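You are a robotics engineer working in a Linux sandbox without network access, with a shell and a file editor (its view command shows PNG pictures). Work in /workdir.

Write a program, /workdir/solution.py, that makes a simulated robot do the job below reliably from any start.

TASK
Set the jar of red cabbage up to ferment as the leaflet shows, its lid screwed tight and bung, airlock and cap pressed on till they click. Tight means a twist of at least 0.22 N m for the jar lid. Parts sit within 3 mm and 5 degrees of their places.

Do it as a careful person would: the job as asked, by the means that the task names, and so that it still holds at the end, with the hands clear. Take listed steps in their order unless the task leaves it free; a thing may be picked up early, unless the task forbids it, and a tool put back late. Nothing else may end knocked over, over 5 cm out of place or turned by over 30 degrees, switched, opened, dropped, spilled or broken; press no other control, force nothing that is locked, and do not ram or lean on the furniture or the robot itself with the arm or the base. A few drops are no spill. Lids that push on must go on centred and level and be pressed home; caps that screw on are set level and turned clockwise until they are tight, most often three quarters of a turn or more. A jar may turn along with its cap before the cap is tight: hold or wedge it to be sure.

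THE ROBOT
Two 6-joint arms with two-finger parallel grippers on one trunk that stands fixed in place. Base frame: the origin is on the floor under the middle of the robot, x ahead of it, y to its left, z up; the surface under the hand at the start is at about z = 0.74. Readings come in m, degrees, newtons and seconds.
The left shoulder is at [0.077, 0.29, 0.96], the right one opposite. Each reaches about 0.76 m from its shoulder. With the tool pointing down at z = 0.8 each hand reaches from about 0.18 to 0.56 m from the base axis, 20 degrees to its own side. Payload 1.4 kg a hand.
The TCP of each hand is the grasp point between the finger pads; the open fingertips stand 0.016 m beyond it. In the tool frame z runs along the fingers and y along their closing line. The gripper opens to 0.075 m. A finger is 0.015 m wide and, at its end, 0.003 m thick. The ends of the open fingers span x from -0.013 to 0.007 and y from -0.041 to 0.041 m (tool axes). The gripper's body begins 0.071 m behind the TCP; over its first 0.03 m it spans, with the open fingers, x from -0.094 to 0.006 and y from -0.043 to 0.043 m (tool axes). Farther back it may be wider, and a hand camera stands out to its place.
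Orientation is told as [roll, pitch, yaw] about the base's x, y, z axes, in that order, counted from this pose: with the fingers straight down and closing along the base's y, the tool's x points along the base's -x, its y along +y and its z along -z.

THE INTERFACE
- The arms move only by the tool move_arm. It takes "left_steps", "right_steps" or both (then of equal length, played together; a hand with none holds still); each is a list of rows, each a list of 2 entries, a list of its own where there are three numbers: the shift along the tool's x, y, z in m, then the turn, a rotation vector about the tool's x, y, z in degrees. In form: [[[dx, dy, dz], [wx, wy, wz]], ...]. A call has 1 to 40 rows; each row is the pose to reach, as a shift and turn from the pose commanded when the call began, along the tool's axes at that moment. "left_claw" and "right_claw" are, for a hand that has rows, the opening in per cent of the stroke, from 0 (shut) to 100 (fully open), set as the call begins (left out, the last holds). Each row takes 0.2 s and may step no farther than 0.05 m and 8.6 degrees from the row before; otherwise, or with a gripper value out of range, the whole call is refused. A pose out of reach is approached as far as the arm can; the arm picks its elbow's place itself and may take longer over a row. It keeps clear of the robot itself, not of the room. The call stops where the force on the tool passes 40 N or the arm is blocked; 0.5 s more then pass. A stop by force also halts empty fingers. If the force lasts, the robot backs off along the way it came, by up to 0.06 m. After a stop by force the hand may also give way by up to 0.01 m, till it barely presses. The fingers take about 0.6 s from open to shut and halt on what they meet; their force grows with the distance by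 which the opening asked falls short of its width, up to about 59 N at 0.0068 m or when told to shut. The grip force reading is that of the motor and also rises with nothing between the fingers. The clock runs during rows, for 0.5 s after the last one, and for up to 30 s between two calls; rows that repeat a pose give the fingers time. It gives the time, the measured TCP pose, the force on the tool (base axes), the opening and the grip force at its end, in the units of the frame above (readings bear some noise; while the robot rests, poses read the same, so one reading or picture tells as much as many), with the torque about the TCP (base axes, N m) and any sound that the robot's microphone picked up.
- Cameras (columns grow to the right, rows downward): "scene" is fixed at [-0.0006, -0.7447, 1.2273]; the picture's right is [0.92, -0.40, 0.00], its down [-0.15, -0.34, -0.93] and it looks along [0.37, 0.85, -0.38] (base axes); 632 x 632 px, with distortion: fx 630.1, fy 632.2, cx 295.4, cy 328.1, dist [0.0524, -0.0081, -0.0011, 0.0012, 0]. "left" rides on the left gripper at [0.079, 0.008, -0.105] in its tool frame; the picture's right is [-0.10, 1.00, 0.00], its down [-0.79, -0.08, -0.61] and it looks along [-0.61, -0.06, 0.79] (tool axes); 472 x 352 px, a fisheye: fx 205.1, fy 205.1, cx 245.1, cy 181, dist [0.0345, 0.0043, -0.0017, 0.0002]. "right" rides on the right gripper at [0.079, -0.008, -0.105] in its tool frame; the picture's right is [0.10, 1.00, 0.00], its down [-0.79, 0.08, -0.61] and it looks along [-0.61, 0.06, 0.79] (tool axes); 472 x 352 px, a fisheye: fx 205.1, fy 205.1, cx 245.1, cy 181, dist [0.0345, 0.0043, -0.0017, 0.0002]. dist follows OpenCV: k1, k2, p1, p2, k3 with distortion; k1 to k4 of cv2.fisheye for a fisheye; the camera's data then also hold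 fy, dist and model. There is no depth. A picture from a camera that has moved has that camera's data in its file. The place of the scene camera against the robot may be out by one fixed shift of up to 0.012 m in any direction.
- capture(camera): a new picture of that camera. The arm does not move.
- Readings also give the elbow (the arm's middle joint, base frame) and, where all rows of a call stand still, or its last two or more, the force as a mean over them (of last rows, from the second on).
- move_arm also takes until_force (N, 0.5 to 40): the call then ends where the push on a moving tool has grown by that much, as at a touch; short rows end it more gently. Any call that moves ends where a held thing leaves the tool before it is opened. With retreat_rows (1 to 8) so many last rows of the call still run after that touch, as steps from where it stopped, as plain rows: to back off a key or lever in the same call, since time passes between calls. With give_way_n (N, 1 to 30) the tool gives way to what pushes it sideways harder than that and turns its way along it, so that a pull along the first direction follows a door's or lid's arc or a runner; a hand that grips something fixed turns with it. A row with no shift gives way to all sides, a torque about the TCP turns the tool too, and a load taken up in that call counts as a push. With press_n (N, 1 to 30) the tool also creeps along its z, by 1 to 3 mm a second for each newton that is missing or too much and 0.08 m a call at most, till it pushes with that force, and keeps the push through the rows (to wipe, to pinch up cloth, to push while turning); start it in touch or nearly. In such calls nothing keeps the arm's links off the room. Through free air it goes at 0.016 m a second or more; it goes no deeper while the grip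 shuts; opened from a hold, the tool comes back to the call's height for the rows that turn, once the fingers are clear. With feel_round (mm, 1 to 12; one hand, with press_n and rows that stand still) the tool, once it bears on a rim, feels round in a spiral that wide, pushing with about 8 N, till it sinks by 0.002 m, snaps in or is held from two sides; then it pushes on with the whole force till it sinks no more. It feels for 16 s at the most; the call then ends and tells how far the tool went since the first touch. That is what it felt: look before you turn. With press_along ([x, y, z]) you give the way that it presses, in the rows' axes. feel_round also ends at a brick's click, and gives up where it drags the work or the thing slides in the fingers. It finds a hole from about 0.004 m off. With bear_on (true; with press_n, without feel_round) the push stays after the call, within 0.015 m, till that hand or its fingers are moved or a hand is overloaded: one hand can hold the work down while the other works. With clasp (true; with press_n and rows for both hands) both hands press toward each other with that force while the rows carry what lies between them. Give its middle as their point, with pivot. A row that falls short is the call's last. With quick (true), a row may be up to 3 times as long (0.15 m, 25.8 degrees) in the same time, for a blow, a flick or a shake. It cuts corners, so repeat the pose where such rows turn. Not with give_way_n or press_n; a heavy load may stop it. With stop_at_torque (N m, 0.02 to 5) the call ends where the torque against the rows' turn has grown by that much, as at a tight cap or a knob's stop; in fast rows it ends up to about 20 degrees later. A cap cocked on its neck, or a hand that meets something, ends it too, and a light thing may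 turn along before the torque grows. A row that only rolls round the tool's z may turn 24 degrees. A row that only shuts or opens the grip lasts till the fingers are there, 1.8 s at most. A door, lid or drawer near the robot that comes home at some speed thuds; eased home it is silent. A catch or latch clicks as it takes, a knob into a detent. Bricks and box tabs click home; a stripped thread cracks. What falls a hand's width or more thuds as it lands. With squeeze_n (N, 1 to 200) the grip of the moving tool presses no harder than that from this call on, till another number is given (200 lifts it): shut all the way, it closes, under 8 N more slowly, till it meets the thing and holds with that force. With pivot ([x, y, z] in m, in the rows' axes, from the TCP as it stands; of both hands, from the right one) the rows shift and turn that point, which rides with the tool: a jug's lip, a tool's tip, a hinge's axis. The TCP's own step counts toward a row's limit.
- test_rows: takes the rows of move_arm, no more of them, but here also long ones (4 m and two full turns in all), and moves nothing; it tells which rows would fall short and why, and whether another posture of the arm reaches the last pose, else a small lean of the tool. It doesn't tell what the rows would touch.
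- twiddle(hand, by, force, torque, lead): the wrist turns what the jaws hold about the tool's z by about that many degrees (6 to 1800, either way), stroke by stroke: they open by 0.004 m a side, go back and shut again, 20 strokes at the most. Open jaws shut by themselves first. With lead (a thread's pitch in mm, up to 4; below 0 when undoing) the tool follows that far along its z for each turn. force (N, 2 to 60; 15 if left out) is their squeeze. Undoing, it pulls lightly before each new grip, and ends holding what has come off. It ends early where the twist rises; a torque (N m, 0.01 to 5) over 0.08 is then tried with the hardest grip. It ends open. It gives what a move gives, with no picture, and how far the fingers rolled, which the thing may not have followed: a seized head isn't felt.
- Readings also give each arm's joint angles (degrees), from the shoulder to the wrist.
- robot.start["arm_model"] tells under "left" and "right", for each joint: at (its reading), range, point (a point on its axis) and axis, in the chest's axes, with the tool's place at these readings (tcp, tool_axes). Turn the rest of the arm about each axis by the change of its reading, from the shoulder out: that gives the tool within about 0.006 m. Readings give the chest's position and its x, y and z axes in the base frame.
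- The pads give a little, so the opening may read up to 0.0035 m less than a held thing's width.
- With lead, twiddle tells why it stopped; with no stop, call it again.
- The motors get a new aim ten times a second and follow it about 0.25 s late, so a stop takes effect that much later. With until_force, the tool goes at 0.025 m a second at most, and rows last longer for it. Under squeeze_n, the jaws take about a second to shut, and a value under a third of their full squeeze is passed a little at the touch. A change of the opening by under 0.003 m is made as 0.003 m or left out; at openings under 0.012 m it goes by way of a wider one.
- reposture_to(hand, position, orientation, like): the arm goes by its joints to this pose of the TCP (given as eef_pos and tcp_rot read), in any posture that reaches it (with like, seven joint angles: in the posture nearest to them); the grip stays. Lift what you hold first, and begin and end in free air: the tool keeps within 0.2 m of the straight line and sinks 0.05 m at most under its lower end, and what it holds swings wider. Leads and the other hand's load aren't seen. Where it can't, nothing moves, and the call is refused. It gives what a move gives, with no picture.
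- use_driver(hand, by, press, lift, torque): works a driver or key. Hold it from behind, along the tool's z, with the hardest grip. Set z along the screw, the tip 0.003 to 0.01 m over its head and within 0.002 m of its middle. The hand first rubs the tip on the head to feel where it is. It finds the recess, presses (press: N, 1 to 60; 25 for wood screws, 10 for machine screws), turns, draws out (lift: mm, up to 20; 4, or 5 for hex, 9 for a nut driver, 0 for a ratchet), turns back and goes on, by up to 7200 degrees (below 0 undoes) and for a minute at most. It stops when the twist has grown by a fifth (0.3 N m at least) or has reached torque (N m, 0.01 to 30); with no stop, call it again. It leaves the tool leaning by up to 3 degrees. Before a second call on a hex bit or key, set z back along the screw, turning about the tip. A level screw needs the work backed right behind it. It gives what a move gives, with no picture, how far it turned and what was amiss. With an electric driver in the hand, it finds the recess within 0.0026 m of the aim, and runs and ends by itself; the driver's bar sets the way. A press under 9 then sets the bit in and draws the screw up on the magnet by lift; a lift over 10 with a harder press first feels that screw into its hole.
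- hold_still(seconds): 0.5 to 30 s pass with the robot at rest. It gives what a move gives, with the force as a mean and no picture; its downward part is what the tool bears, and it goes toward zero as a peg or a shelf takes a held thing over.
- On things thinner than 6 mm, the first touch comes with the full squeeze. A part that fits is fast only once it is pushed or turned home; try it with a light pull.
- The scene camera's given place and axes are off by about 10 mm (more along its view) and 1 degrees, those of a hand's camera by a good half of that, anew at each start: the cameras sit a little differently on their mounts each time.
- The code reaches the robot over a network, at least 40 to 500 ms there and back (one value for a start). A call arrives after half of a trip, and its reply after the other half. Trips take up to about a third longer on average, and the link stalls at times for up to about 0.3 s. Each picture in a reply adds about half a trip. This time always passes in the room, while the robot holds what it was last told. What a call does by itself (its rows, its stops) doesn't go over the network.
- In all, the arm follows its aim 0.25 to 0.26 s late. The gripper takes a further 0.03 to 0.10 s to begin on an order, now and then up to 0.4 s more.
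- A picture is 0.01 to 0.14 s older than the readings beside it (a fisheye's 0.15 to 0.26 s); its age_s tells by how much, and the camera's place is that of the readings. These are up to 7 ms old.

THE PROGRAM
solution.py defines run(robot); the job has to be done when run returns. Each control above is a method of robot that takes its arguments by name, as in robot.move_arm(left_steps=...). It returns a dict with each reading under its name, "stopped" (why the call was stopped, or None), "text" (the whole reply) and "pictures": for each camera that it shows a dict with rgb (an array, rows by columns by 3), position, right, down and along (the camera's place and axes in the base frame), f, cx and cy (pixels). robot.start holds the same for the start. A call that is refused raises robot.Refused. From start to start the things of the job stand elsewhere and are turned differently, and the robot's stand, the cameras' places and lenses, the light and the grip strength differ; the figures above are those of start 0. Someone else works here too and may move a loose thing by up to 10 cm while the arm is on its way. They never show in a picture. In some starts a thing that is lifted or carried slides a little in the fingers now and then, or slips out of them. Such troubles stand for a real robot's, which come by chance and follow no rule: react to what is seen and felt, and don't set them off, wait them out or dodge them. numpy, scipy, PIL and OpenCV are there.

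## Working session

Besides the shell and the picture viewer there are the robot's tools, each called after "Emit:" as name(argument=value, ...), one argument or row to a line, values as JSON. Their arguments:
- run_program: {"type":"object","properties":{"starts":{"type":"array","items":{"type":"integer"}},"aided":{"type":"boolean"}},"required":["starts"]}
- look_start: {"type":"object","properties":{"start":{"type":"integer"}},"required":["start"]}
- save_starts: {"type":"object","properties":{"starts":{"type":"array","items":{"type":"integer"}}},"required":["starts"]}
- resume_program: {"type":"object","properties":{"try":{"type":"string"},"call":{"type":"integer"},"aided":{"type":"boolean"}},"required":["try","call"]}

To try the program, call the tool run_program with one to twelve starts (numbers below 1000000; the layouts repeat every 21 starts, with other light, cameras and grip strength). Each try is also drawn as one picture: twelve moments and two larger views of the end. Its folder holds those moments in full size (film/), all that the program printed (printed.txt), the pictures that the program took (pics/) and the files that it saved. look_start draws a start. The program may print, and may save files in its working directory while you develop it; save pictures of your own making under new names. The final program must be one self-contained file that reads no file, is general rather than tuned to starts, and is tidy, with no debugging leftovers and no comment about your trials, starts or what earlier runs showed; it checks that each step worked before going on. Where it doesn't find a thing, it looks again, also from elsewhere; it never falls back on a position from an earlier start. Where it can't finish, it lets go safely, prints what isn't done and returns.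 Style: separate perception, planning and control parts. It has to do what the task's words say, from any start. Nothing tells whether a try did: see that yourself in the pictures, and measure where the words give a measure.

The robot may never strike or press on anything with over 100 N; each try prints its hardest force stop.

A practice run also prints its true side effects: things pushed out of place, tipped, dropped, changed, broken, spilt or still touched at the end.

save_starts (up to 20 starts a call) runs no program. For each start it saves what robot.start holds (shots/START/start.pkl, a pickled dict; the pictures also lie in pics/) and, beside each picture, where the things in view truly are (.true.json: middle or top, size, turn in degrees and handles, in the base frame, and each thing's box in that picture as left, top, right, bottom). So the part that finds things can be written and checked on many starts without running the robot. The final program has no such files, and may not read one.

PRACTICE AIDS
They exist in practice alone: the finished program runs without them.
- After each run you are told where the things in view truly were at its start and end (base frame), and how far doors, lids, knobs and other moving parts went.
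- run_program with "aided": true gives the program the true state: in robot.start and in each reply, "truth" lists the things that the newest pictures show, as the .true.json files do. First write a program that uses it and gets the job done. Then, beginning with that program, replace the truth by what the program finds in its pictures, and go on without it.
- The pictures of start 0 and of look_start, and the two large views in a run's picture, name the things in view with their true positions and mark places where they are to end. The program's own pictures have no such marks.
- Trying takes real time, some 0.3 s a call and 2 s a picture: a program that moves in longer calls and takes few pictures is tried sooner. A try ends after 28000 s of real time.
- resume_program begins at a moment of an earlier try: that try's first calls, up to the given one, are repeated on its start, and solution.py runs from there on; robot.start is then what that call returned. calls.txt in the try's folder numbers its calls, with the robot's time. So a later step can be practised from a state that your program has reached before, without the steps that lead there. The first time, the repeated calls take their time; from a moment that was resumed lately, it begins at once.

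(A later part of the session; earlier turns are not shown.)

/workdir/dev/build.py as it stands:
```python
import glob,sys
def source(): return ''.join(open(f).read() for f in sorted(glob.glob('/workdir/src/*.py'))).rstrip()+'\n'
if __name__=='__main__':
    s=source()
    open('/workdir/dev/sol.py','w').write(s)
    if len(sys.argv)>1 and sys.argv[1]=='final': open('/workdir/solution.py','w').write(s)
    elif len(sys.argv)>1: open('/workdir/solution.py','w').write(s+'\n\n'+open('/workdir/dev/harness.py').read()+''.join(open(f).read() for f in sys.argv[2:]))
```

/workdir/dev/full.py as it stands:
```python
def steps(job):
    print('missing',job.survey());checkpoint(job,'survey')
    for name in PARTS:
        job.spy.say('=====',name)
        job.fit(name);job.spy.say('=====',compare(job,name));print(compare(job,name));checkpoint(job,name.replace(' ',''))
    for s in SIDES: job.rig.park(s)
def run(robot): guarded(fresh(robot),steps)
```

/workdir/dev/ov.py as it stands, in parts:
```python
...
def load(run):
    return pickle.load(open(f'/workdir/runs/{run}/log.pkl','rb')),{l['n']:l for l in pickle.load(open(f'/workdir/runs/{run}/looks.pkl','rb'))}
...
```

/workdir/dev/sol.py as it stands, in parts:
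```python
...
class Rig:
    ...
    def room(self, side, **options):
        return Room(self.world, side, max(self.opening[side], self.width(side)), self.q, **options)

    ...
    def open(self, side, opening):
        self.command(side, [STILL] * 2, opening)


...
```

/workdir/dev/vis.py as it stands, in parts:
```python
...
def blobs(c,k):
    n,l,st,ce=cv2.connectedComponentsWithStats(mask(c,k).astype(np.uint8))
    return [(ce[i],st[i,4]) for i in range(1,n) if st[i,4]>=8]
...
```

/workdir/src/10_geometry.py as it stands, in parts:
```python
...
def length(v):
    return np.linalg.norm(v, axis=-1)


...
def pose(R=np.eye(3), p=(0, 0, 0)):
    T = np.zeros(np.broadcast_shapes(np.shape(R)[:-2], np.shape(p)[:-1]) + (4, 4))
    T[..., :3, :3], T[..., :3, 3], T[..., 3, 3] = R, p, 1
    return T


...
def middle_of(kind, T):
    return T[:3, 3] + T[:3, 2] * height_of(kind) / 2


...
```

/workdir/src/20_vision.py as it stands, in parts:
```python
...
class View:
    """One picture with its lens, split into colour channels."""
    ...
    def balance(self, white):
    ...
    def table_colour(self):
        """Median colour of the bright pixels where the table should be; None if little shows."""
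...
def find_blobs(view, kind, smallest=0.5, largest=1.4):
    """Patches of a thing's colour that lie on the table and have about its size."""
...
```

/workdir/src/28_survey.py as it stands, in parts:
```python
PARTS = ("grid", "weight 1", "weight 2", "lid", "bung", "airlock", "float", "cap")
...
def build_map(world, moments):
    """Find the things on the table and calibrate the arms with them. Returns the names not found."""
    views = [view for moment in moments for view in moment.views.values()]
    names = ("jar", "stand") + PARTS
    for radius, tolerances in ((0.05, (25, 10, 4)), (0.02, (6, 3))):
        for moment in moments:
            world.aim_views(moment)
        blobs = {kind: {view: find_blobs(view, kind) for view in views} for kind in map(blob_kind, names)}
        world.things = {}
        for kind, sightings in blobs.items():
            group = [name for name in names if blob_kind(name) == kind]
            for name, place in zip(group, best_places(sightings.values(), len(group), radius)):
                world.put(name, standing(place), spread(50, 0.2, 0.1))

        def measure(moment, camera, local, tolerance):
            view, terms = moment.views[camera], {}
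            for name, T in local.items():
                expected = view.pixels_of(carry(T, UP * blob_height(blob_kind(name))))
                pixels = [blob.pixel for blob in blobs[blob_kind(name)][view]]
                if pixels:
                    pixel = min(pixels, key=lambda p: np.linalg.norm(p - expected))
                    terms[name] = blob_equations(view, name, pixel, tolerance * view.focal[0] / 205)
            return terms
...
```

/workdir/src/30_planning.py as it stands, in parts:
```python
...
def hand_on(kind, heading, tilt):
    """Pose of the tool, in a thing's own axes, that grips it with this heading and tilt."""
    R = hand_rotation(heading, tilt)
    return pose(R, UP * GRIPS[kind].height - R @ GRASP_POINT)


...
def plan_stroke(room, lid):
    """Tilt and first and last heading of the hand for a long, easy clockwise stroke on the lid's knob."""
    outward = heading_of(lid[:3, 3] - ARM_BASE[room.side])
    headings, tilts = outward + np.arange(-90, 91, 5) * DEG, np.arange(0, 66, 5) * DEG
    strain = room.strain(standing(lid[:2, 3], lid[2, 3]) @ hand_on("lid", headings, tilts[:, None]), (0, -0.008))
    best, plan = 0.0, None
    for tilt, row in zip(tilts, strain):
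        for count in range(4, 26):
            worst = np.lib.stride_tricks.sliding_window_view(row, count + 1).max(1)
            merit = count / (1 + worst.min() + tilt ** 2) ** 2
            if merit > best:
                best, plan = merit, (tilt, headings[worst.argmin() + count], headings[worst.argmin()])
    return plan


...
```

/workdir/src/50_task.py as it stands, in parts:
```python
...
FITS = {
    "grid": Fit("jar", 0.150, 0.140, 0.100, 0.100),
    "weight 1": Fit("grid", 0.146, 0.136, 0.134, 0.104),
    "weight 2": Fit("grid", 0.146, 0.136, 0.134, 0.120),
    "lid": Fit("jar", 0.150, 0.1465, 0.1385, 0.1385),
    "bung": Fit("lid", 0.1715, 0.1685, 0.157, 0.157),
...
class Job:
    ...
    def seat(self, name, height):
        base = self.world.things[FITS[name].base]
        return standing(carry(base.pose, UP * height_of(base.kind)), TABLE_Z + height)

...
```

View /workdir/start0/pics/000_scene.png

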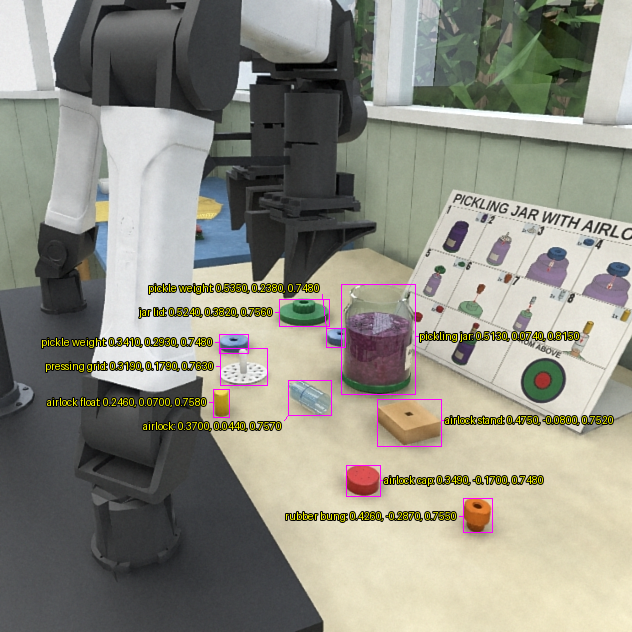

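```bash
cd /workdir; cat dev/mont.py dev/ov.py dev/t_plan.py; ls runs/015_start0; grep -n "checkpoint" runs/015_start0/trace.txt; tail -30 runs/015_start0/trace.txt | cut -c1-260
```

```text
import sys,glob,cv2,numpy as np
# mont.py run cols scale crop(x0,y0,x1,y1 or -) n1 n2 ...
run,cols,sc,crop=sys.argv[1],int(sys.argv[2]),float(sys.argv[3]),sys.argv[4]
import pickle
log=pickle.load(open(f'/workdir/runs/{run}/log.pkl','rb'))
ims=[]
for n in sys.argv[5:]:
    for cam,p in log[int(n)][2]['pictures'].items():
        im=p['rgb'][...,::-1].copy()
        if crop!='-' and cam!='scene':
            x0,y0,x1,y1=map(int,crop.split(','));im=im[y0:y1,x0:x1]
        im=cv2.resize(im,None,fx=sc,fy=sc,interpolation=cv2.INTER_CUBIC)
        if ims and im.shape!=ims[0].shape: im=cv2.resize(im,ims[0].shape[1::-1],interpolation=cv2.INTER_AREA)
        cv2.putText(im,f'{n} {cam}',(4,14),0,0.5,(0,255,255),1);ims.append(im)
while len(ims)%cols: ims.append(ims[0]*0)
cv2.imwrite('/workdir/pics/m.png',np.vstack([np.hstack(ims[i:i+cols]) for i in range(0,len(ims),cols)]))
import sys,pickle
sys.path.insert(0,'/workdir/dev')
from sol import *
np.set_printoptions(precision=2,suppress=True,linewidth=190)
def world_from(d):
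    w=World();w.__dict__.update(pickle.loads(pickle.dumps(d)));th=w.things;w.things={}
    for n,x in th.items():
        t=Thing(x['kind'],x['pose']);t.__dict__.update(x);w.things[n]=t
    return w
def load(run):
    return pickle.load(open(f'/workdir/runs/{run}/log.pkl','rb')),{l['n']:l for l in pickle.load(open(f'/workdir/runs/{run}/looks.pkl','rb'))}
def moment(log,l,when='after'):
    w=world_from(l[when]);views={}
    for k,c in enumerate(l['cams'][::-1]):
        v=View(log[l['n']-k][2]['pictures'][c]);v.balance(l['white'][c]);views[c]=v
    m=Moment(l['q'],views);w.aim_views(m);return w,m
def canvas(v,sc): return cv2.resize(v.rgb[...,::-1],None,fx=sc,fy=sc,interpolation=cv2.INTER_CUBIC)
def dots(im,px,sc,col):
    for p in px:
        p=((p+0.5)*sc-0.5)
        if 0<=p[0]<im.shape[1]-1 and 0<=p[1]<im.shape[0]-1: im[int(round(p[1])),int(round(p[0]))]=col
if __name__=='__main__':
    run,sc,crop,cols=sys.argv[1],int(sys.argv[2]),list(map(int,sys.argv[3].split(','))),int(sys.argv[4]);log,looks=load(run);ims=[]
    for n in sys.argv[5:]:
        w,m=moment(log,looks[int(n)])
        for c,v in m.views.items():
            im=canvas(v,sc)
            for name,t in w.things.items():
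                T=inverse(v.pose)@w.pose_of(name,m.q)
                for k in w.visible_kinds(name):
                    dots(im,outline(v,SHAPES[k],T)[1],sc,(0,255,255))
                if name=='jar':
                    for r,z in((0.043,.15),(0.048,.15)): dots(im,v.pixels_of(carry(T,rim_points(r,z,90)[0])),sc,(0,0,255))
            im=im[crop[1]*sc:crop[3]*sc,crop[0]*sc:crop[2]*sc].copy();cv2.putText(im,f'{n} {c}',(4,14),0,0.5,(0,255,255),1);ims.append(im)
    while len(ims)%cols: ims.append(ims[0]*0)
    cv2.imwrite('/workdir/pics/m.png',np.vstack([np.hstack(ims[i:i+cols]) for i in range(0,len(ims),cols)]))
import sys,time,pickle
sys.path.insert(0,'/workdir/dev')
from sol import *
from lay import truth
from t_survey import NM
np.set_printoptions(precision=2,suppress=True,linewidth=190)
def true_world(st):
    w=World();k=0
    for t in truth(st):
        n=NM[t['name']]
        if n=='weight': k+=1;n='weight %d'%k
        if n=='leaflet':
            continue
        w.put(n,lying('airlock',np.array(t['centre']),t['yaw']*DEG) if n=='airlock' else standing(t['centre']),spread(1,1,1))
    w.free_table=(MAP_X>0.15)&(MAP_X<0.8)
    return w
H={'grid':.10,'weight 1':.103,'weight 2':.119,'lid':.14,'bung':.161,'airlock':.169,'float':.20,'cap':.236}
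LF={'grid':(0,.02,.065),'weight 1':(.033,.06),'weight 2':(.017,.045),'lid':(0,.03),'bung':(0,.03),'airlock':(0,.04),'float':(0.02,.065),'cap':(0,.03)}
if __name__=='__main__':
  for st in range(21):
    w=true_world(st);t0=time.time();out=[]
    if 'jar' not in w.things: print(st,'no jar');continue
    for n in PARTS:
        if n not in w.things: out.append(n+' ?');continue
        seat=shifted(w.things['jar'].pose,UP*H[n])
        p=plan_pick(w,n,seat,LF[n])
        if p is None: out.append(n[:3]+' NONE')
        else:
            tilt=angle_between(p.hand[:3,2],-w.things[n].pose[:3,2])/DEG
            out.append('%s %s%.0f%s'%(n[:3],p.side[0],tilt,'' if p.relay is None else ' RELAY'))
        w.things[n].pose=seat
    print(st,'|'.join(out),'%.1fs'%(time.time()-t0),flush=True)
calls.txt
film
film.png
log.pkl
looks.pkl
pics
printed.txt
solution.py
state_grid.pkl
state_survey.pkl
state_weight1.pkl
state_weight2.pkl
trace.txt
24:== checkpoint survey 23
70:== checkpoint grid 53
110:== checkpoint weight1 79
155:== checkpoint weight2 108
#120 capture left
#121 capture right
   seen l.jar:0.3/0.1 l.lid:0.8/0.7 l.bung:1.0/1.0 l.cap:1.0/1.0 r.lid:0.9/0.7 r.airlock:1.0/0.0
   held lid true[  0.   0. 186.] tilt1 est[  0.9  -0.2 187.3] tilt0.7 err[ 0.9 -0.2  1.3] inhand [1.2 0.2 7. ] sd [0.2 0.1 0.3]
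#122 t210 move l n4 d[ 9.7  0.1 14.3]  -> p[510.5  74.3 928.3] F[-1.3  0.4 -0.6] M[-0.01, 0.02, 0.02] w44.6 g32  
#123 t211 move l n3 d[-1.   0.   1.5]  -> p[512.   74.2 927.6] F[-1.9  0.6 -0.9] M[-0.01, -0.01, 0.0] w44.6 g32  
#124 capture left
#125 capture right
   seen l.jar:0.4/0.2 l.lid:0.8/0.7 l.bung:1.0/1.0 l.cap:1.0/1.0 r.lid:0.9/0.8 r.airlock:1.0/0.0
   held lid true[  0.   0. 169.] tilt1 est[  1.6  -0.4 169.9] tilt0.4 err[ 1.6 -0.4  0.9] inhand [1.2 0.2 7. ] sd [0.1 0.1 0.2]
#126 t213 move l n3 d[ 1.5 -0.4 -0.9]  -> p[509.9  73.9 925.5] F[ 2.4 -1.1 -0.4] M[0.01, -0.02, 0.0] w44.6 g32  
#127 t214 move l n3 d[-1.7  0.7 -1.4]  -> p[511.2  74.1 927.4] F[-0.2  0.5 -0.9] M[-0.02, 0.03, 0.01] w44.6 g32  
#128 capture left
#129 capture right
   seen l.jar:0.4/0.2 l.lid:0.8/0.7 l.bung:1.0/1.0 l.cap:1.0/1.0 r.lid:0.9/0.9 r.airlock:1.0/0.0
   held lid true[  0.   2. 168.] tilt1 est[  1.4   0.5 169.2] tilt0.3 err[ 1.4 -1.5  1.2] inhand [1.2 0.2 7. ] sd [0.1 0.1 0.2]
#130 t216 move l n3 d[ 0.4 -1.1 -1.1]  -> p[510.7  73.8 929.6] F[-0.7  0.2 -0.9] M[-0.05, 0.01, -0.02] w44.6 g33  
#131 t218 move l n3 d[ 1.  -0.8  1.4]  -> p[510.2  73.2 929.1] F[-0.1  0.1  0.1] M[0.02, -0.02, -0.03] w44.6 g33  
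#132 capture left
#133 capture right
   seen l.jar:0.4/0.2 l.lid:0.8/0.6 l.bung:1.0/1.0 l.cap:1.0/1.0 r.lid:0.9/0.8 r.airlock:1.0/0.0
   held lid true[ -1.   1. 170.] tilt1 est[  0.8  -0.4 171.3] tilt0.2 err[ 1.8 -1.4  1.3] inhand [1.2 0.2 7. ] sd [0.1 0.1 0.2]
#134 t220 move l n6 d[6.1 0.2 8.3]  -> p[510.3  72.6 921.3] F[ 1.  -0.   6.2] M[-0.04, 0.12, -0.05] w44.5 g31  
#135 capture left
#136 capture right
   seen l.jar:0.4/0.2 l.lid:0.8/0.6 l.bung:1.0/0.9 l.cap:1.0/1.0 r.lid:0.9/0.9 r.airlock:1.0/0.0
   held lid true[  0.   0. 163.] tilt0 est[  1.5  -0.9 163.7] tilt0.5 err[ 1.5 -0.9  0.7] inhand [1.2 0.2 7. ] sd [0.1 0.1 0.2]
#137 t222 move l n2 d[0. 0. 0.] {'left_claw': 69.33} -> p[510.6  72.5 920.6] F[-1.1  0.6  2. ] M[-0.03, 0.01, 0.01] w52.4 g0  
#138 t224 move l n2 d[0. 0. 0.] {'left_claw': 82.67} -> p[511.4  73.1 920.9] F[-1.5  1.1  0.9] M[-0.04, -0.03, -0.03] w62.5 g0  
#139 t229 move r n23 d[  12.5  -67.1 -509.3]  -> p[ 226.6 -495.3 1059.6] F[-0.3  0.2 -0.7] M[0.03, 0.02, 0.01] w75.1 g0  
```

```bash
cd /workdir; ls pics; cat dev/leaf.py | head -30; python3 dev/ov.py 015_start0 2 0,0,472,352 2 121 136
```

```text
crop.png
m.png
import cv2, numpy as np, pickle
def load(i):
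    s=pickle.load(open(f'shots/{i}/start.pkl','rb')); p=s['pictures']['scene']
    K=np.array([[p['f'],0,p['cx']],[0,p['fy'],p['cy']],[0,0,1]])
    im=cv2.resize(p['rgb'],None,fx=3,fy=3,interpolation=cv2.INTER_LANCZOS4)
    K3=K.copy();K3[:2]*=3;K3[0,2]+=1;K3[1,2]+=1
    return cv2.undistort(im,K3,p['dist'])
ref=load(1)
cv2.imwrite('/tmp/ref.png',ref[250:1150,0:1000,::-1])
```

View /workdir/pics/m.png

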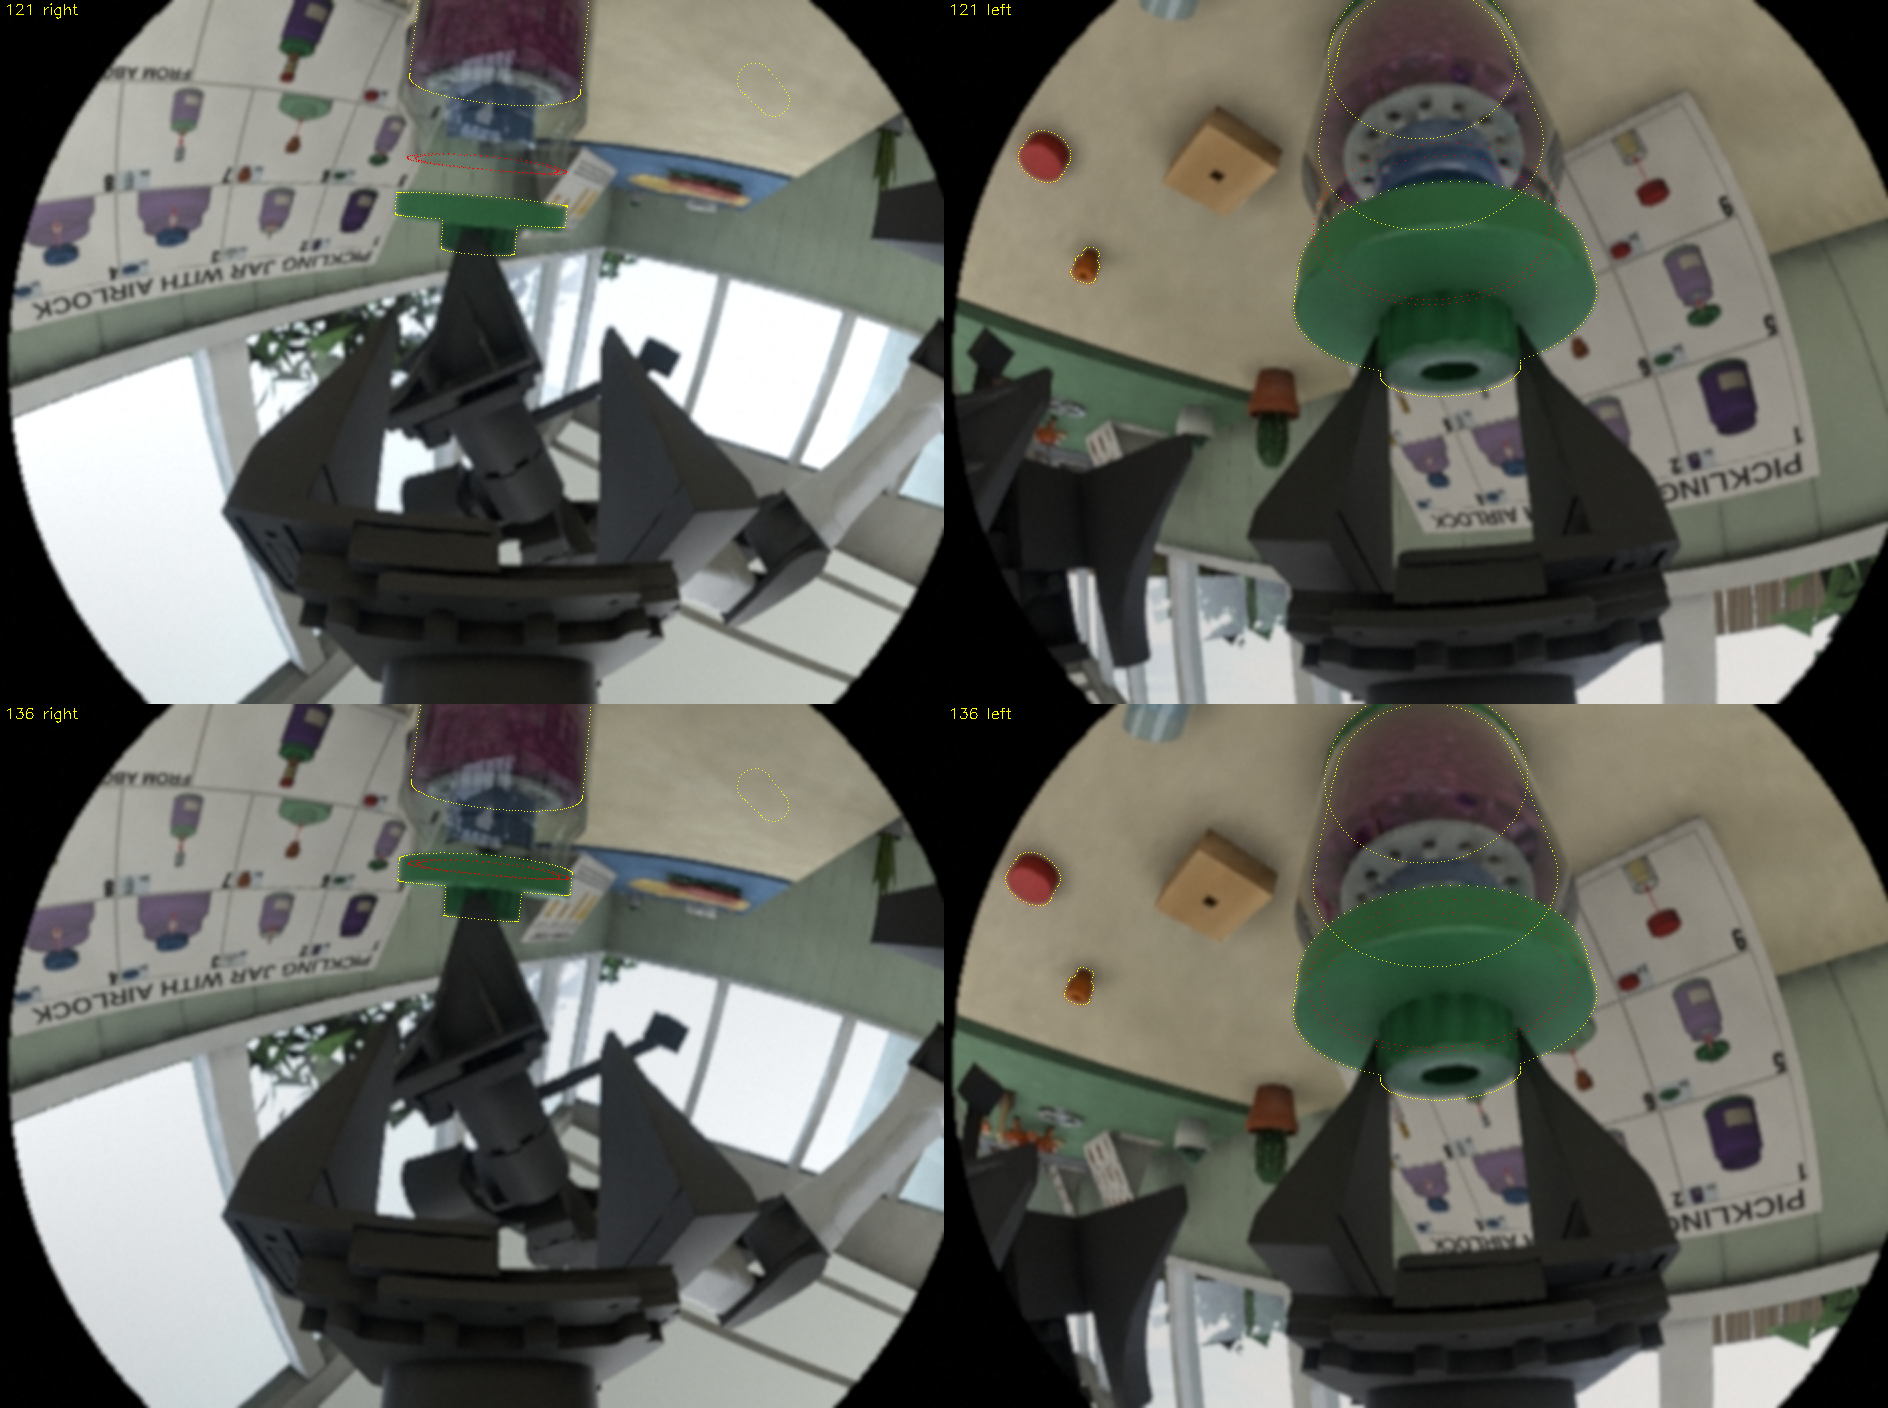

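```bash
cd /workdir; cat > /tmp/a.py <<'E'
import sys
sys.path.insert(0,'/workdir/dev')
from ov import *
log,looks=load('015_start0')
for n,l in looks.items():
    t=l['after']['things']['airlock']
    tr=[x for x in log[n][2].get('truth',[]) if x['name']=='airlock']
    print(n,middle_of('airlock',t['pose']),[ (x['centre'],x['yaw']) for x in tr])
E
python3 /tmp/a.py | head -50; cat runs/015_start0/printed.txt | tail -20
```

```text
25 [0.33 0.3  0.76] [([0.37, 0.044, 0.757], -75.0)]
27 [0.33 0.3  0.76] [([0.37, 0.044, 0.757], -75.0)]
31 [0.33 0.3  0.76] [([0.37, 0.044, 0.757], -75.0)]
35 [0.33 0.3  0.76] [([0.37, 0.044, 0.757], -75.0)]
39 [0.33 0.3  0.76] [([0.37, 0.044, 0.757], -75.0)]
45 [0.33 0.3  0.76] [([0.37, 0.044, 0.757], -75.0)]
48 [0.33 0.3  0.76] [([0.37, 0.044, 0.757], -75.0)]
53 [0.33 0.3  0.76] [([0.37, 0.044, 0.757], -75.0)]
56 [0.33 0.3  0.76] [([0.37, 0.044, 0.757], -75.0)]
58 [0.33 0.3  0.76] [([0.37, 0.044, 0.757], -75.0)]
62 [0.33 0.3  0.76] [([0.37, 0.044, 0.757], -75.0)]
66 [0.33 0.3  0.76] [([0.37, 0.044, 0.757], -75.0)]
71 [0.33 0.3  0.76] [([0.37, 0.044, 0.757], -75.0)]
74 [0.33 0.3  0.76] [([0.37, 0.044, 0.757], -75.0)]
79 [0.33 0.3  0.76] [([0.37, 0.044, 0.757], -75.0)]
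82 [0.33 0.3  0.76] [([0.37, 0.044, 0.757], -75.0)]
84 [0.33 0.3  0.76] [([0.37, 0.044, 0.757], -75.0)]
88 [0.33 0.3  0.76] [([0.37, 0.044, 0.757], -75.0)]
92 [0.33 0.3  0.76] [([0.37, 0.044, 0.757], -75.0)]
96 [0.33 0.3  0.76] [([0.37, 0.044, 0.757], -75.0)]
100 [0.33 0.3  0.76] [([0.37, 0.044, 0.757], -75.0)]
103 [0.33 0.3  0.76] [([0.37, 0.044, 0.757], -75.0)]
108 [0.33 0.3  0.76] [([0.37, 0.044, 0.757], -75.0)]
111 [0.33 0.3  0.76] [([0.37, 0.044, 0.757], -75.0)]
113 [0.33 0.3  0.76] [([0.37, 0.044, 0.757], -75.0)]
117 [0.33 0.3  0.76] [([0.37, 0.044, 0.757], -75.0)]
121 [0.33 0.3  0.76] [([0.37, 0.044, 0.757], -75.0)]
125 [0.33 0.3  0.76] [([0.37, 0.044, 0.757], -75.0)]
129 [0.33 0.3  0.76] [([0.37, 0.044, 0.757], -75.0)]
133 [0.33 0.3  0.76] [([0.37, 0.044, 0.757], -75.0)]
136 [0.33 0.3  0.76] [([0.37, 0.044, 0.757], -75.0)]
missing []
grid true[ -1.   0. 123.] tilt0 est[  1.1  -0.3 123.5] tilt0.5 err[ 2.1 -0.3  0.5]
weight 1 true[  1.   1. 112.] tilt0 est[  1.3  -0.4 111. ] tilt0.2 err[ 0.3 -1.4 -1. ]
weight 2 true[  1.   2. 128.] tilt0 est[  0.7   1.3 127.1] tilt0.1 err[-0.3 -0.7 -0.9]
Traceback (most recent call last):
  File "solution.py", line 1735, in guarded
    try: fn(job)
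         ~~^^^^^
  File "solution.py", line 1742, in steps
    job.fit(name);job.spy.say('=====',compare(job,name));print(compare(job,name));checkpoint(job,name.replace(' ',''))
    ~~~~~~~^^^^^^
  File "solution.py", line 1601, in fit
    self.screw_lid(side)
    ~~~~~~~~~~~~~~^^^^^^
  File "solution.py", line 1622, in screw_lid
    tilt, first, last = plan_stroke(rig.room(side), world.things["lid"].pose)
    ^^^^^^^^^^^^^^^^^
TypeError: cannot unpack non-iterable NoneType object
```

```bash
cd /workdir; cat dev/t_survey.py | head -60; cat > /tmp/a.py <<'E'
import sys
sys.path.insert(0,'/workdir/dev')
from ov import *
log=pickle.load(open('/workdir/runs/015_start0/log.pkl','rb'))
ims=[]
for n,(nm,kw,r) in enumerate(log[:24]):
    if nm!='capture': continue
    v=View(r['pictures'][kw['camera']]);v.balance(v.table_colour())
    print(n,kw['camera'],[(b.place[:2].round(2).tolist(),round(b.size,2),round(float(np.median(v.saturation[b.region])),2),round(float(np.median(v.hue[b.region])))) for b in find_blobs(v,'airlock',0.2,2)],'W',[(round(float(np.median(v.saturation[b.region])),2),round(float(np.median(v.hue[b.region])))) for b in find_blobs(v,'weight')])
E
python3 /tmp/a.py
```

```text
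import sys,pickle,time
sys.path.insert(0,'/workdir/dev')
from sol import *
from lay import truth
import kin
np.set_printoptions(precision=1,suppress=True,linewidth=190)
NM={'pickle weight':'weight','jar lid':'lid','rubber bung':'bung','airlock float':'float','airlock cap':'cap','pickling jar':'jar','pressing grid':'grid','airlock':'airlock','airlock stand':'stand','leaflet':'leaflet'}
def report(w,tr):
    A=[];B=[];N=[]
    for n,t in w.things.items():
        m=middle_of(t.kind,t.pose);c=[x for x in tr if NM[x['name']]==t.kind]
        if not c: continue
        c=min(c,key=lambda x:np.linalg.norm(np.array(x['centre'])[:2]-m[:2]));A.append(m[:2]);B.append(c['centre'][:2]);N.append(n)
        if n=='airlock': ay=(np.degrees(np.arctan2(t.pose[1,2],t.pose[0,2])),c['yaw'])
    A=np.array(A);B=np.array(B);k=np.array([n not in('stand','airlock') for n in N]);a=A[k].mean(0);b=B[k].mean(0);H=(A[k]-a).T@(B[k]-b);th=np.arctan2(H[0,1]-H[1,0],H[0,0]+H[1,1])
    E=((A-a)@rot_z(th)[:2,:2].T+b-B)*1000
    print(' gauge',(a-b)*1000,'%.2f'%np.degrees(th),' '.join(f'{n}{e}' for n,e in zip(N,E)),'ayaw %.0f'%((ay[0]-ay[1])%360))
if __name__=='__main__':
  for st in (0,9,15):
    s,log=pickle.load(open(f'runs/005_start{st}/log.pkl','rb'));t0=time.time()
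    w=World();ms=[]
    for l in log[::2]:
        v=View(l['pic']);v.balance(v.table_colour());ms.append(Moment({sd:solve_joints(sd,kin.read_pose(l['r'],sd)) for sd in SIDES},{l['side']:v}))
    for sd in SIDES:
        w.mounts[sd]=calibrate_mount([m.views[sd] for m in ms if sd in m.views][:4],0.075,inverse(kin.read_pose(s,sd))@View(s['pictures'][sd]).given_pose)
    print(st,build_map(w,ms),'%.1fs'%(time.time()-t0),w.leaflet[:2,3]*100,np.degrees(np.arctan2(w.leaflet[1,0],w.leaflet[0,0])));report(w,truth(st))
    for sd in SIDES: e=w.errors[sd];print('  ',e[:10]/DEG,e[10:16]/MM,e[16:]/DEG)
    res={}
    for m in ms:
        for (cam,n),L in m.seen.items():
            for k,e in L: res.setdefault(k,[]).append(edge_misfit(m.views[cam],e,inverse(m.views[cam].pose)@w.things[n].pose))
    print('  ',{k:'%d %.2f %.2f'%(len(v),np.median(np.concatenate(v)),np.median(np.abs(np.concatenate(v)))) for k,v in res.items()})
3 left [([0.38, 0.03], np.float64(0.8), 0.17, -115), ([0.53, 0.25], np.float64(0.99), 0.29, -108), ([0.32, 0.18], np.float64(1.77), 0.09, -102), ([0.34, 0.29], np.float64(1.04), 0.39, -109)] W [(0.29, -108), (0.4, -110)]
5 left [([0.53, 0.24], np.float64(1.03), 0.31, -108), ([0.39, 0.03], np.float64(0.83), 0.17, -116), ([0.32, 0.17], np.float64(1.85), 0.09, -103), ([0.34, 0.29], np.float64(1.03), 0.4, -109), ([0.19, 0.1], np.float64(1.21), 0.09, -104)] W [(0.31, -108), (0.4, -109)]
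7 left [([0.54, 0.24], np.float64(1.07), 0.33, -108)] W [(0.33, -108)]
9 left [([0.74, 0.24], np.float64(1.36), 0.08, -109), ([0.39, 0.03], np.float64(0.7), 0.16, -118), ([0.54, 0.25], np.float64(0.98), 0.29, -108), ([0.33, 0.19], np.float64(1.55), 0.09, -105), ([0.35, 0.29], np.float64(1.05), 0.4, -110), ([0.19, 0.28], np.float64(1.92), 0.1, -105)] W [(0.31, -108), (0.4, -110)]
11 left [([0.75, 0.25], np.float64(0.8), 0.07, -106), ([0.54, 0.26], np.float64(0.95), 0.31, -108), ([0.35, 0.31], np.float64(1.03), 0.38, -109), ([0.4, 0.05], np.float64(0.75), 0.16, -116), ([0.33, 0.2], np.float64(1.52), 0.09, -102)] W [(0.33, -109), (0.41, -110)]
14 right [([0.39, 0.35], np.float64(1.02), 0.31, -109), ([0.35, 0.21], np.float64(1.19), 0.08, -102), ([0.4, 0.07], np.float64(0.77), 0.16, -119)] W [(0.37, -110)]
16 right [([0.4, 0.35], np.float64(1.03), 0.32, -109), ([0.36, 0.21], np.float64(1.37), 0.09, -102), ([0.41, 0.07], np.float64(0.84), 0.17, -118), ([0.21, -0.12], np.float64(1.68), 0.1, -104)] W [(0.37, -109)]
18 right [] W []
20 right [([0.4, 0.29], np.float64(0.82), 0.21, -108), ([0.37, 0.16], np.float64(1.04), 0.09, -103), ([0.42, 0.04], np.float64(0.75), 0.15, -117), ([0.22, -0.2], np.float64(0.28), 0.1, -104), ([0.2, -0.29], np.float64(1.71), 0.1, -104)] W [(0.24, -108)]
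22 right [([0.57, 0.17], np.float64(0.33), 0.2, -107), ([0.41, 0.0], np.float64(0.74), 0.16, -116)] W []
```

```bash
cd /workdir; python3 - <<'E'
import re
p='src/28_survey.py';s=open(p).read()
s=s.replace('''    names = ("jar", "stand") + PARTS
''','''    names = ("jar", "stand") + tuple(sorted(PARTS, key=lambda name: name == "airlock"))
''')
s=s.replace('''        for kind, sightings in blobs.items():
            group =''','''        for kind, sightings in blobs.items():
            taken = [thing.pose[:2, 3] for thing in world.things.values()]
            for view, found in sightings.items():
                sightings[view] = [blob for blob in found
                                   if kind != "airlock" or all(length(blob.place[:2] - p) > 0.045 for p in taken)]
            group =''')
open(p,'w').write(s)
p='src/30_planning.py';s=open(p).read()
s=s.replace('@ hand_on("lid", headings, tilts[:, None]), (0, -0.008))','@ hand_on("lid", headings, tilts[:, None]), (0, 0.008))')
open(p,'w').write(s)
p='src/50_task.py';s=open(p).read()
s=s.replace('''        tilt, first, last = plan_stroke(rig.room(side), world.things["lid"].pose)
''','''        tight = self.seat("lid", FITS["lid"].rest)
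        tilt, first, last = plan_stroke(rig.room(side, moved={"lid": tight}), tight)
''')
open(p,'w').write(s)
E
python3 dev/build.py dev dev/full.py
```

```text
(no output)
```

Emit:
run_program(
  starts=[0],
  aided=true,
)

```text
start 0: the program ran to its end; ended at 459 s after 263 calls; force stops 0; side effects: pj lid is still touched; picture: runs/016_start0/film.png
truly, at the start (base frame, m): pickling jar middle [0.513, 0.074, 0.815], turned 56.0 degrees; pressing grid middle [0.319, 0.179, 0.763], turned -15.0 degrees; pickle weight middle [0.341, 0.293, 0.748], turned 13.0 degrees; pickle weight middle [0.535, 0.238, 0.748], turned 48.0 degrees; airlock float middle [0.246, 0.07, 0.758], turned -41.0 degrees; jar lid middle [0.524, 0.382, 0.756], turned 165.0 degrees; rubber bung middle [0.426, -0.287, 0.755], turned -81.0 degrees; airlock middle [0.37, 0.044, 0.757], turned -75.0 degrees; airlock cap middle [0.349, -0.17, 0.748], turned -6.0 degrees; airlock stand middle [0.475, -0.08, 0.752], turned -90.0 degrees
truly, at the end (base frame, m): pickling jar middle [0.512, 0.074, 0.815], turned 56.0 degrees; pressing grid middle [0.51, 0.074, 0.863], turned -15.0 degrees; pickle weight middle [0.509, 0.075, 0.852], turned -18.0 degrees; pickle weight middle [0.509, 0.075, 0.868], turned 23.0 degrees; airlock float middle [0.246, 0.07, 0.758], turned -41.0 degrees; jar lid middle [0.512, 0.074, 0.901], turned -35.0 degrees; rubber bung middle [0.426, -0.287, 0.755], turned -81.0 degrees; airlock middle [0.37, 0.044, 0.757], turned -75.0 degrees; airlock cap middle [0.349, -0.17, 0.748], turned -6.0 degrees; airlock stand middle [0.475, -0.08, 0.752], turned -90.0 degrees; leaflet middle [0.746, 0.03, 0.873], turned -82.0 degrees
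missing []
grid true[ -2.   0. 123.] tilt0 est[  0.4  -0.2 123.7] tilt0.6 err[ 2.4 -0.2  0.7]
weight 1 true[ -2.   0. 112.] tilt0 est[ -1.3   0.2 111. ] tilt0.2 err[ 0.7  0.2 -1. ]
weight 2 true[ -1.   2. 128.] tilt0 est[ -0.5   0.9 127.1] tilt0.3 err[ 0.5 -1.1 -0.9]
Traceback (most recent call last):
  File "solution.py", line 1740, in guarded
    try: fn(job)
         ~~^^^^^
  File "solution.py", line 1747, in steps
    job.fit(name);job.spy.say('=====',compare(job,name));print(compare(job,name));checkpoint(job,name.replace(' ',''))
    ~~~~~~~^^^^^^
  File "solution.py", line 1605, in fit
    self.screw_lid(side)
    ~~~~~~~~~~~~~~^^^^^^
  File "solution.py", line 1663, in screw_lid
    raise Trouble("the lid doesn't get tight")
<run_path>.Trouble: the lid doesn't get tight
```

```bash
cd /workdir; grep -n "checkpoint" runs/016_start0/trace.txt; awk '/===== lid/{f=1} f' runs/016_start0/trace.txt | sed -n '48,100p' | cut -c1-220
```

```text
24:== checkpoint survey 23
61:== checkpoint grid 46
100:== checkpoint weight1 71
138:== checkpoint weight2 95
   seen l.jar:0.4/0.2 l.lid:0.8/0.6 l.bung:1.0/1.0 l.cap:1.0/1.0 l.airlock:0.3/0.9 r.lid:0.9/0.8
   held lid true[ -1.   0. 170.] tilt1 est[  0.4  -0.4 170.3] tilt0.2 err[ 1.4 -0.4  0.3] inhand [2.4 0.3 6.3] sd [0.1 0.1 0.2]
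#128 t214 move l n6 d[5.  0.3 7.8]  -> p[511.1  71.  921.4] F[0.8 0.4 5.4] M[-0.07, 0.21, -0.02] w44.6 g34  
#129 capture left
#130 capture right
   seen l.jar:0.4/0.2 l.lid:0.8/0.6 l.bung:1.0/1.0 l.cap:1.0/1.0 l.airlock:0.3/0.9 r.lid:0.9/0.9
   held lid true[  0.   0. 164.] tilt1 est[  0.8  -0.8 164.2] tilt0.5 err[ 0.8 -0.8  0.2] inhand [2.4 0.3 6.3] sd [0.1 0.1 0.2]
#131 t216 move l n3 d[-3.  -0.1 -5.2]  -> p[511.3  70.9 925. ] F[-1.7  1.  -1.5] M[-0.01, -0.03, -0.02] w44.6 g34  
#132 t217 move l n3 d[-0.7  0.4 -1.9]  -> p[511.1  71.4 926.8] F[-2.1  1.4 -1.1] M[-0.02, -0.02, -0.01] w44.6 g33  
#133 capture left
#134 capture right
   seen l.jar:0.4/0.2 l.lid:0.8/0.6 l.bung:1.0/1.0 l.cap:1.0/1.0 l.airlock:0.3/0.9 r.lid:0.9/0.8
   held lid true[ -1.   0. 169.] tilt1 est[  0.1  -0.3 169.3] tilt0.4 err[ 1.1 -0.3  0.3] inhand [2.5 0.3 6.3] sd [0.2 0.1 0.3]
#135 t220 move l n5 d[4.2 0.2 7.1]  -> p[511.5  70.7 920.9] F[-0.1  1.6  4.1] M[-0.44, 0.08, -0.05] w44.6 g33  
#136 capture left
#137 capture right
   seen l.jar:0.4/0.2 l.lid:0.8/0.6 l.bung:1.0/0.9 l.cap:1.0/1.0 l.airlock:0.3/0.9 r.lid:0.9/0.8
   held lid true[  0.   0. 163.] tilt0 est[  1.2  -1.1 163.7] tilt0.9 err[ 1.2 -1.1  0.7] inhand [2.6 0.3 6.2] sd [0.1 0.1 0.2]
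#138 t222 move l n2 d[0. 0. 0.] {'left_claw': 69.33} -> p[511.5  71.2 921.3] F[-0.   0.2  0.3] M[0.0, 0.01, 0.01] w51.7 g0  
#139 t224 move l n2 d[0. 0. 0.] {'left_claw': 82.67} -> p[511.7  71.4 921.2] F[-0.1 -0.2  0.1] M[-0.02, 0.03, 0.03] w61.6 g0  
#140 t229 move r n23 d[  17.3  -66.2 -510.5]  -> p[ 227.8 -497.5 1058.2] F[ 0.3 -0.3 -0.5] M[-0.02, 0.01, 0.02] w75.1 g0  
#141 t231 move l n4 d[ 2.6  0.  -0.5]  -> p[512.   70.1 920.9] F[-1.8  1.5  2. ] M[-0.08, 0.06, -0.01] w61.6 g0  
#142 t234 move l n13 d[0.2 1.  0.3]  -> p[499.8  71.2 919.8] F[-5.2  1.   4.6] M[-0.12, 0.01, -0.1] w61.6 g0  
#143 capture left
   seen l.jar:0.6/0.4 l.lid:0.9/0.8
#144 t236 move l n4 d[-11.9  -6.3   4.1]  -> p[516.7  74.4 920. ] F[-1.6 -1.   4.7] M[0.03, 0.05, -0.03] w61.6 g0  
#145 t237 move l n3 d[ 2.2 -0.1 -1.4]  -> p[516.6  74.2 920.1] F[-0.3 -1.6  4.8] M[0.01, 0.08, 0.0] w61.6 g0  
#146 t238 move l n3 d[ 2.   0.  -1.2]  -> p[518.   73.2 920.7] F[-2.4  0.9  0.7] M[0.08, 0.08, 0.03] w61.6 g0  
#147 t240 move l n3 d[ 2.7  1.7 -0.9]  -> p[517.2  72.  920.3] F[ 0.2 -0.6  3.3] M[0.06, 0.08, 0.02] w61.6 g0  
#148 t242 move l n3 d[0. 0. 0.] {'squeeze_n': 40, 'left_claw': 0.0} -> p[516.4  74.  920. ] F[-0.  -0.2  2.9] M[-0.23, -0.26, -0.04] w44.5 g34  
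#149 t244 move l n10 d[7.  5.3 1.1]  -> p[514.7  72.1 919.4] F[-1.6  1.3  4.1] M[-0.06, -0.17, 0.0] w44.5 g34  
#150 t247 move l n10 d[ 1.3  1.7 -0. ]  -> p[513.6  72.2 919.2] F[ 0.6 -0.4  5.5] M[-0.04, 0.03, 0.02] w44.5 g34  
#151 t250 move l n10 d[ 0.2  1.4 -0.1]  -> p[512.5  72.6 918.9] F[-0.8  0.5  2.4] M[-0.06, 0.2, 0.03] w44.5 g34  
#152 t252 move l n10 d[-0.7  2.2 -0.2]  -> p[511.6  73.9 918.1] F[-3.3  0.7  2.6] M[-0.04, -0.14, 0.03] w44.5 g34  
#153 t254 move l n3 d[-3.7  1.7 -2.1]  -> p[511.3  72.6 918.8] F[-3.4  1.2  0.4] M[-0.11, -0.21, 0.04] w44.5 g34  
#154 t255 move l n2 d[0. 0. 0.] {'left_claw': 82.67} -> p[511.2  72.8 918.9] F[ 0.2 -0.5  1.5] M[-0.02, -0.08, 0.0] w62.5 g0  
#155 t256 move l n3 d[ 3.   1.  -1.6]  -> p[511.8  74.5 918.9] F[ 1.9 -1.7  2.9] M[0.0, 0.02, -0.02] w62.5 g0  
#156 t261 move l n22 d[-1.8  2.7  0.8]  -> p[512.1  73.9 919.5] F[-3.8  1.6  2.6] M[-0.13, -0.01, -0.03] w62.5 g0  
#157 capture left
   seen l.jar:0.6/0.4 l.lid:0.9/0.9
#158 t263 move l n3 d[-0.4 -1.7  0.8]  -> p[512.6  73.9 919.4] F[-3.1  1.   3.5] M[-0.14, -0.03, -0.06] w62.5 g0  
#159 t264 move l n3 d[-0.2 -1.9  0.7]  -> p[513.   74.2 919.3] F[-1.8  0.2  5.2] M[-0.14, -0.02, -0.08] w62.3 g0  
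#160 t266 move l n3 d[ 0.2 -2.   0.4]  -> p[514.2  74.3 919.4] F[-4.2  1.4  2.8] M[-0.06, -0.01, -0.06] w62.5 g0  
#161 t267 move l n3 d[ 1.2 -1.3  0. ]  -> p[513.7  73.4 919.2] F[-0.8 -0.2  6.8] M[-0.08, 0.05, -0.01] w62.3 g0  
#162 t269 move l n3 d[0. 0. 0.] {'squeeze_n': 40, 'left_claw': 0.0} -> p[515.9  73.8 919.3] F[-2.8  1.   4.4] M[-0.14, -0.12, -0.03] w44.1 g33  
#163 t271 move l n10 d[7.3 5.3 1.6]  -> p[513.7  72.4 918.2] F[-1.   0.4 10.3] M[-0.14, -0.02, 0.01] w43.9 g33  
#164 t274 move l n10 d[ 1.3  1.7 -0. ]  -> p[512.8  72.6 918.2] F[-1.2  0.9  9.8] M[0.1, 0.16, 0.1] w43.9 g32  
#165 t277 move l n10 d[ 0.2  1.4 -0.1]  -> p[511.9  72.7 917.3] F[-4.5  2.   8.3] M[-0.05, -0.23, 0.03] w43.9 g32  
#166 t280 move l n10 d[-0.6  2.2 -0.2]  -> p[511.5  74.4 917.2] F[-1.9  0.6  6.9] M[0.24, 0.56, 0.01] w43.9 g32  
#167 t281 move l n3 d[-3.7  1.7 -2.1]  -> p[511.1  73.  917.8] F[-1.7  0.9  5.8] M[-0.12, -0.24, 0.09] w43.9 g33  
#168 t283 move l n2 d[0. 0. 0.] {'left_claw': 82.67} -> p[511.9  72.6 918.8] F[ 1.8 -0.5  1.8] M[0.05, 0.06, 0.0] w61.7 g0  
#169 t284 move l n3 d[ 3.6 -0.2 -0.5]  -> p[512.8  74.  917.4] F[-0.1 -0.3  6.9] M[0.01, 0.19, 0.04] w61.9 g0  
#170 t289 move l n22 d[-1.5  1.1  0.5]  -> p[513.   73.7 918.6] F[-4.1  1.2  6. ] M[-0.17, -0.03, -0.02] w61.7 g0  
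```

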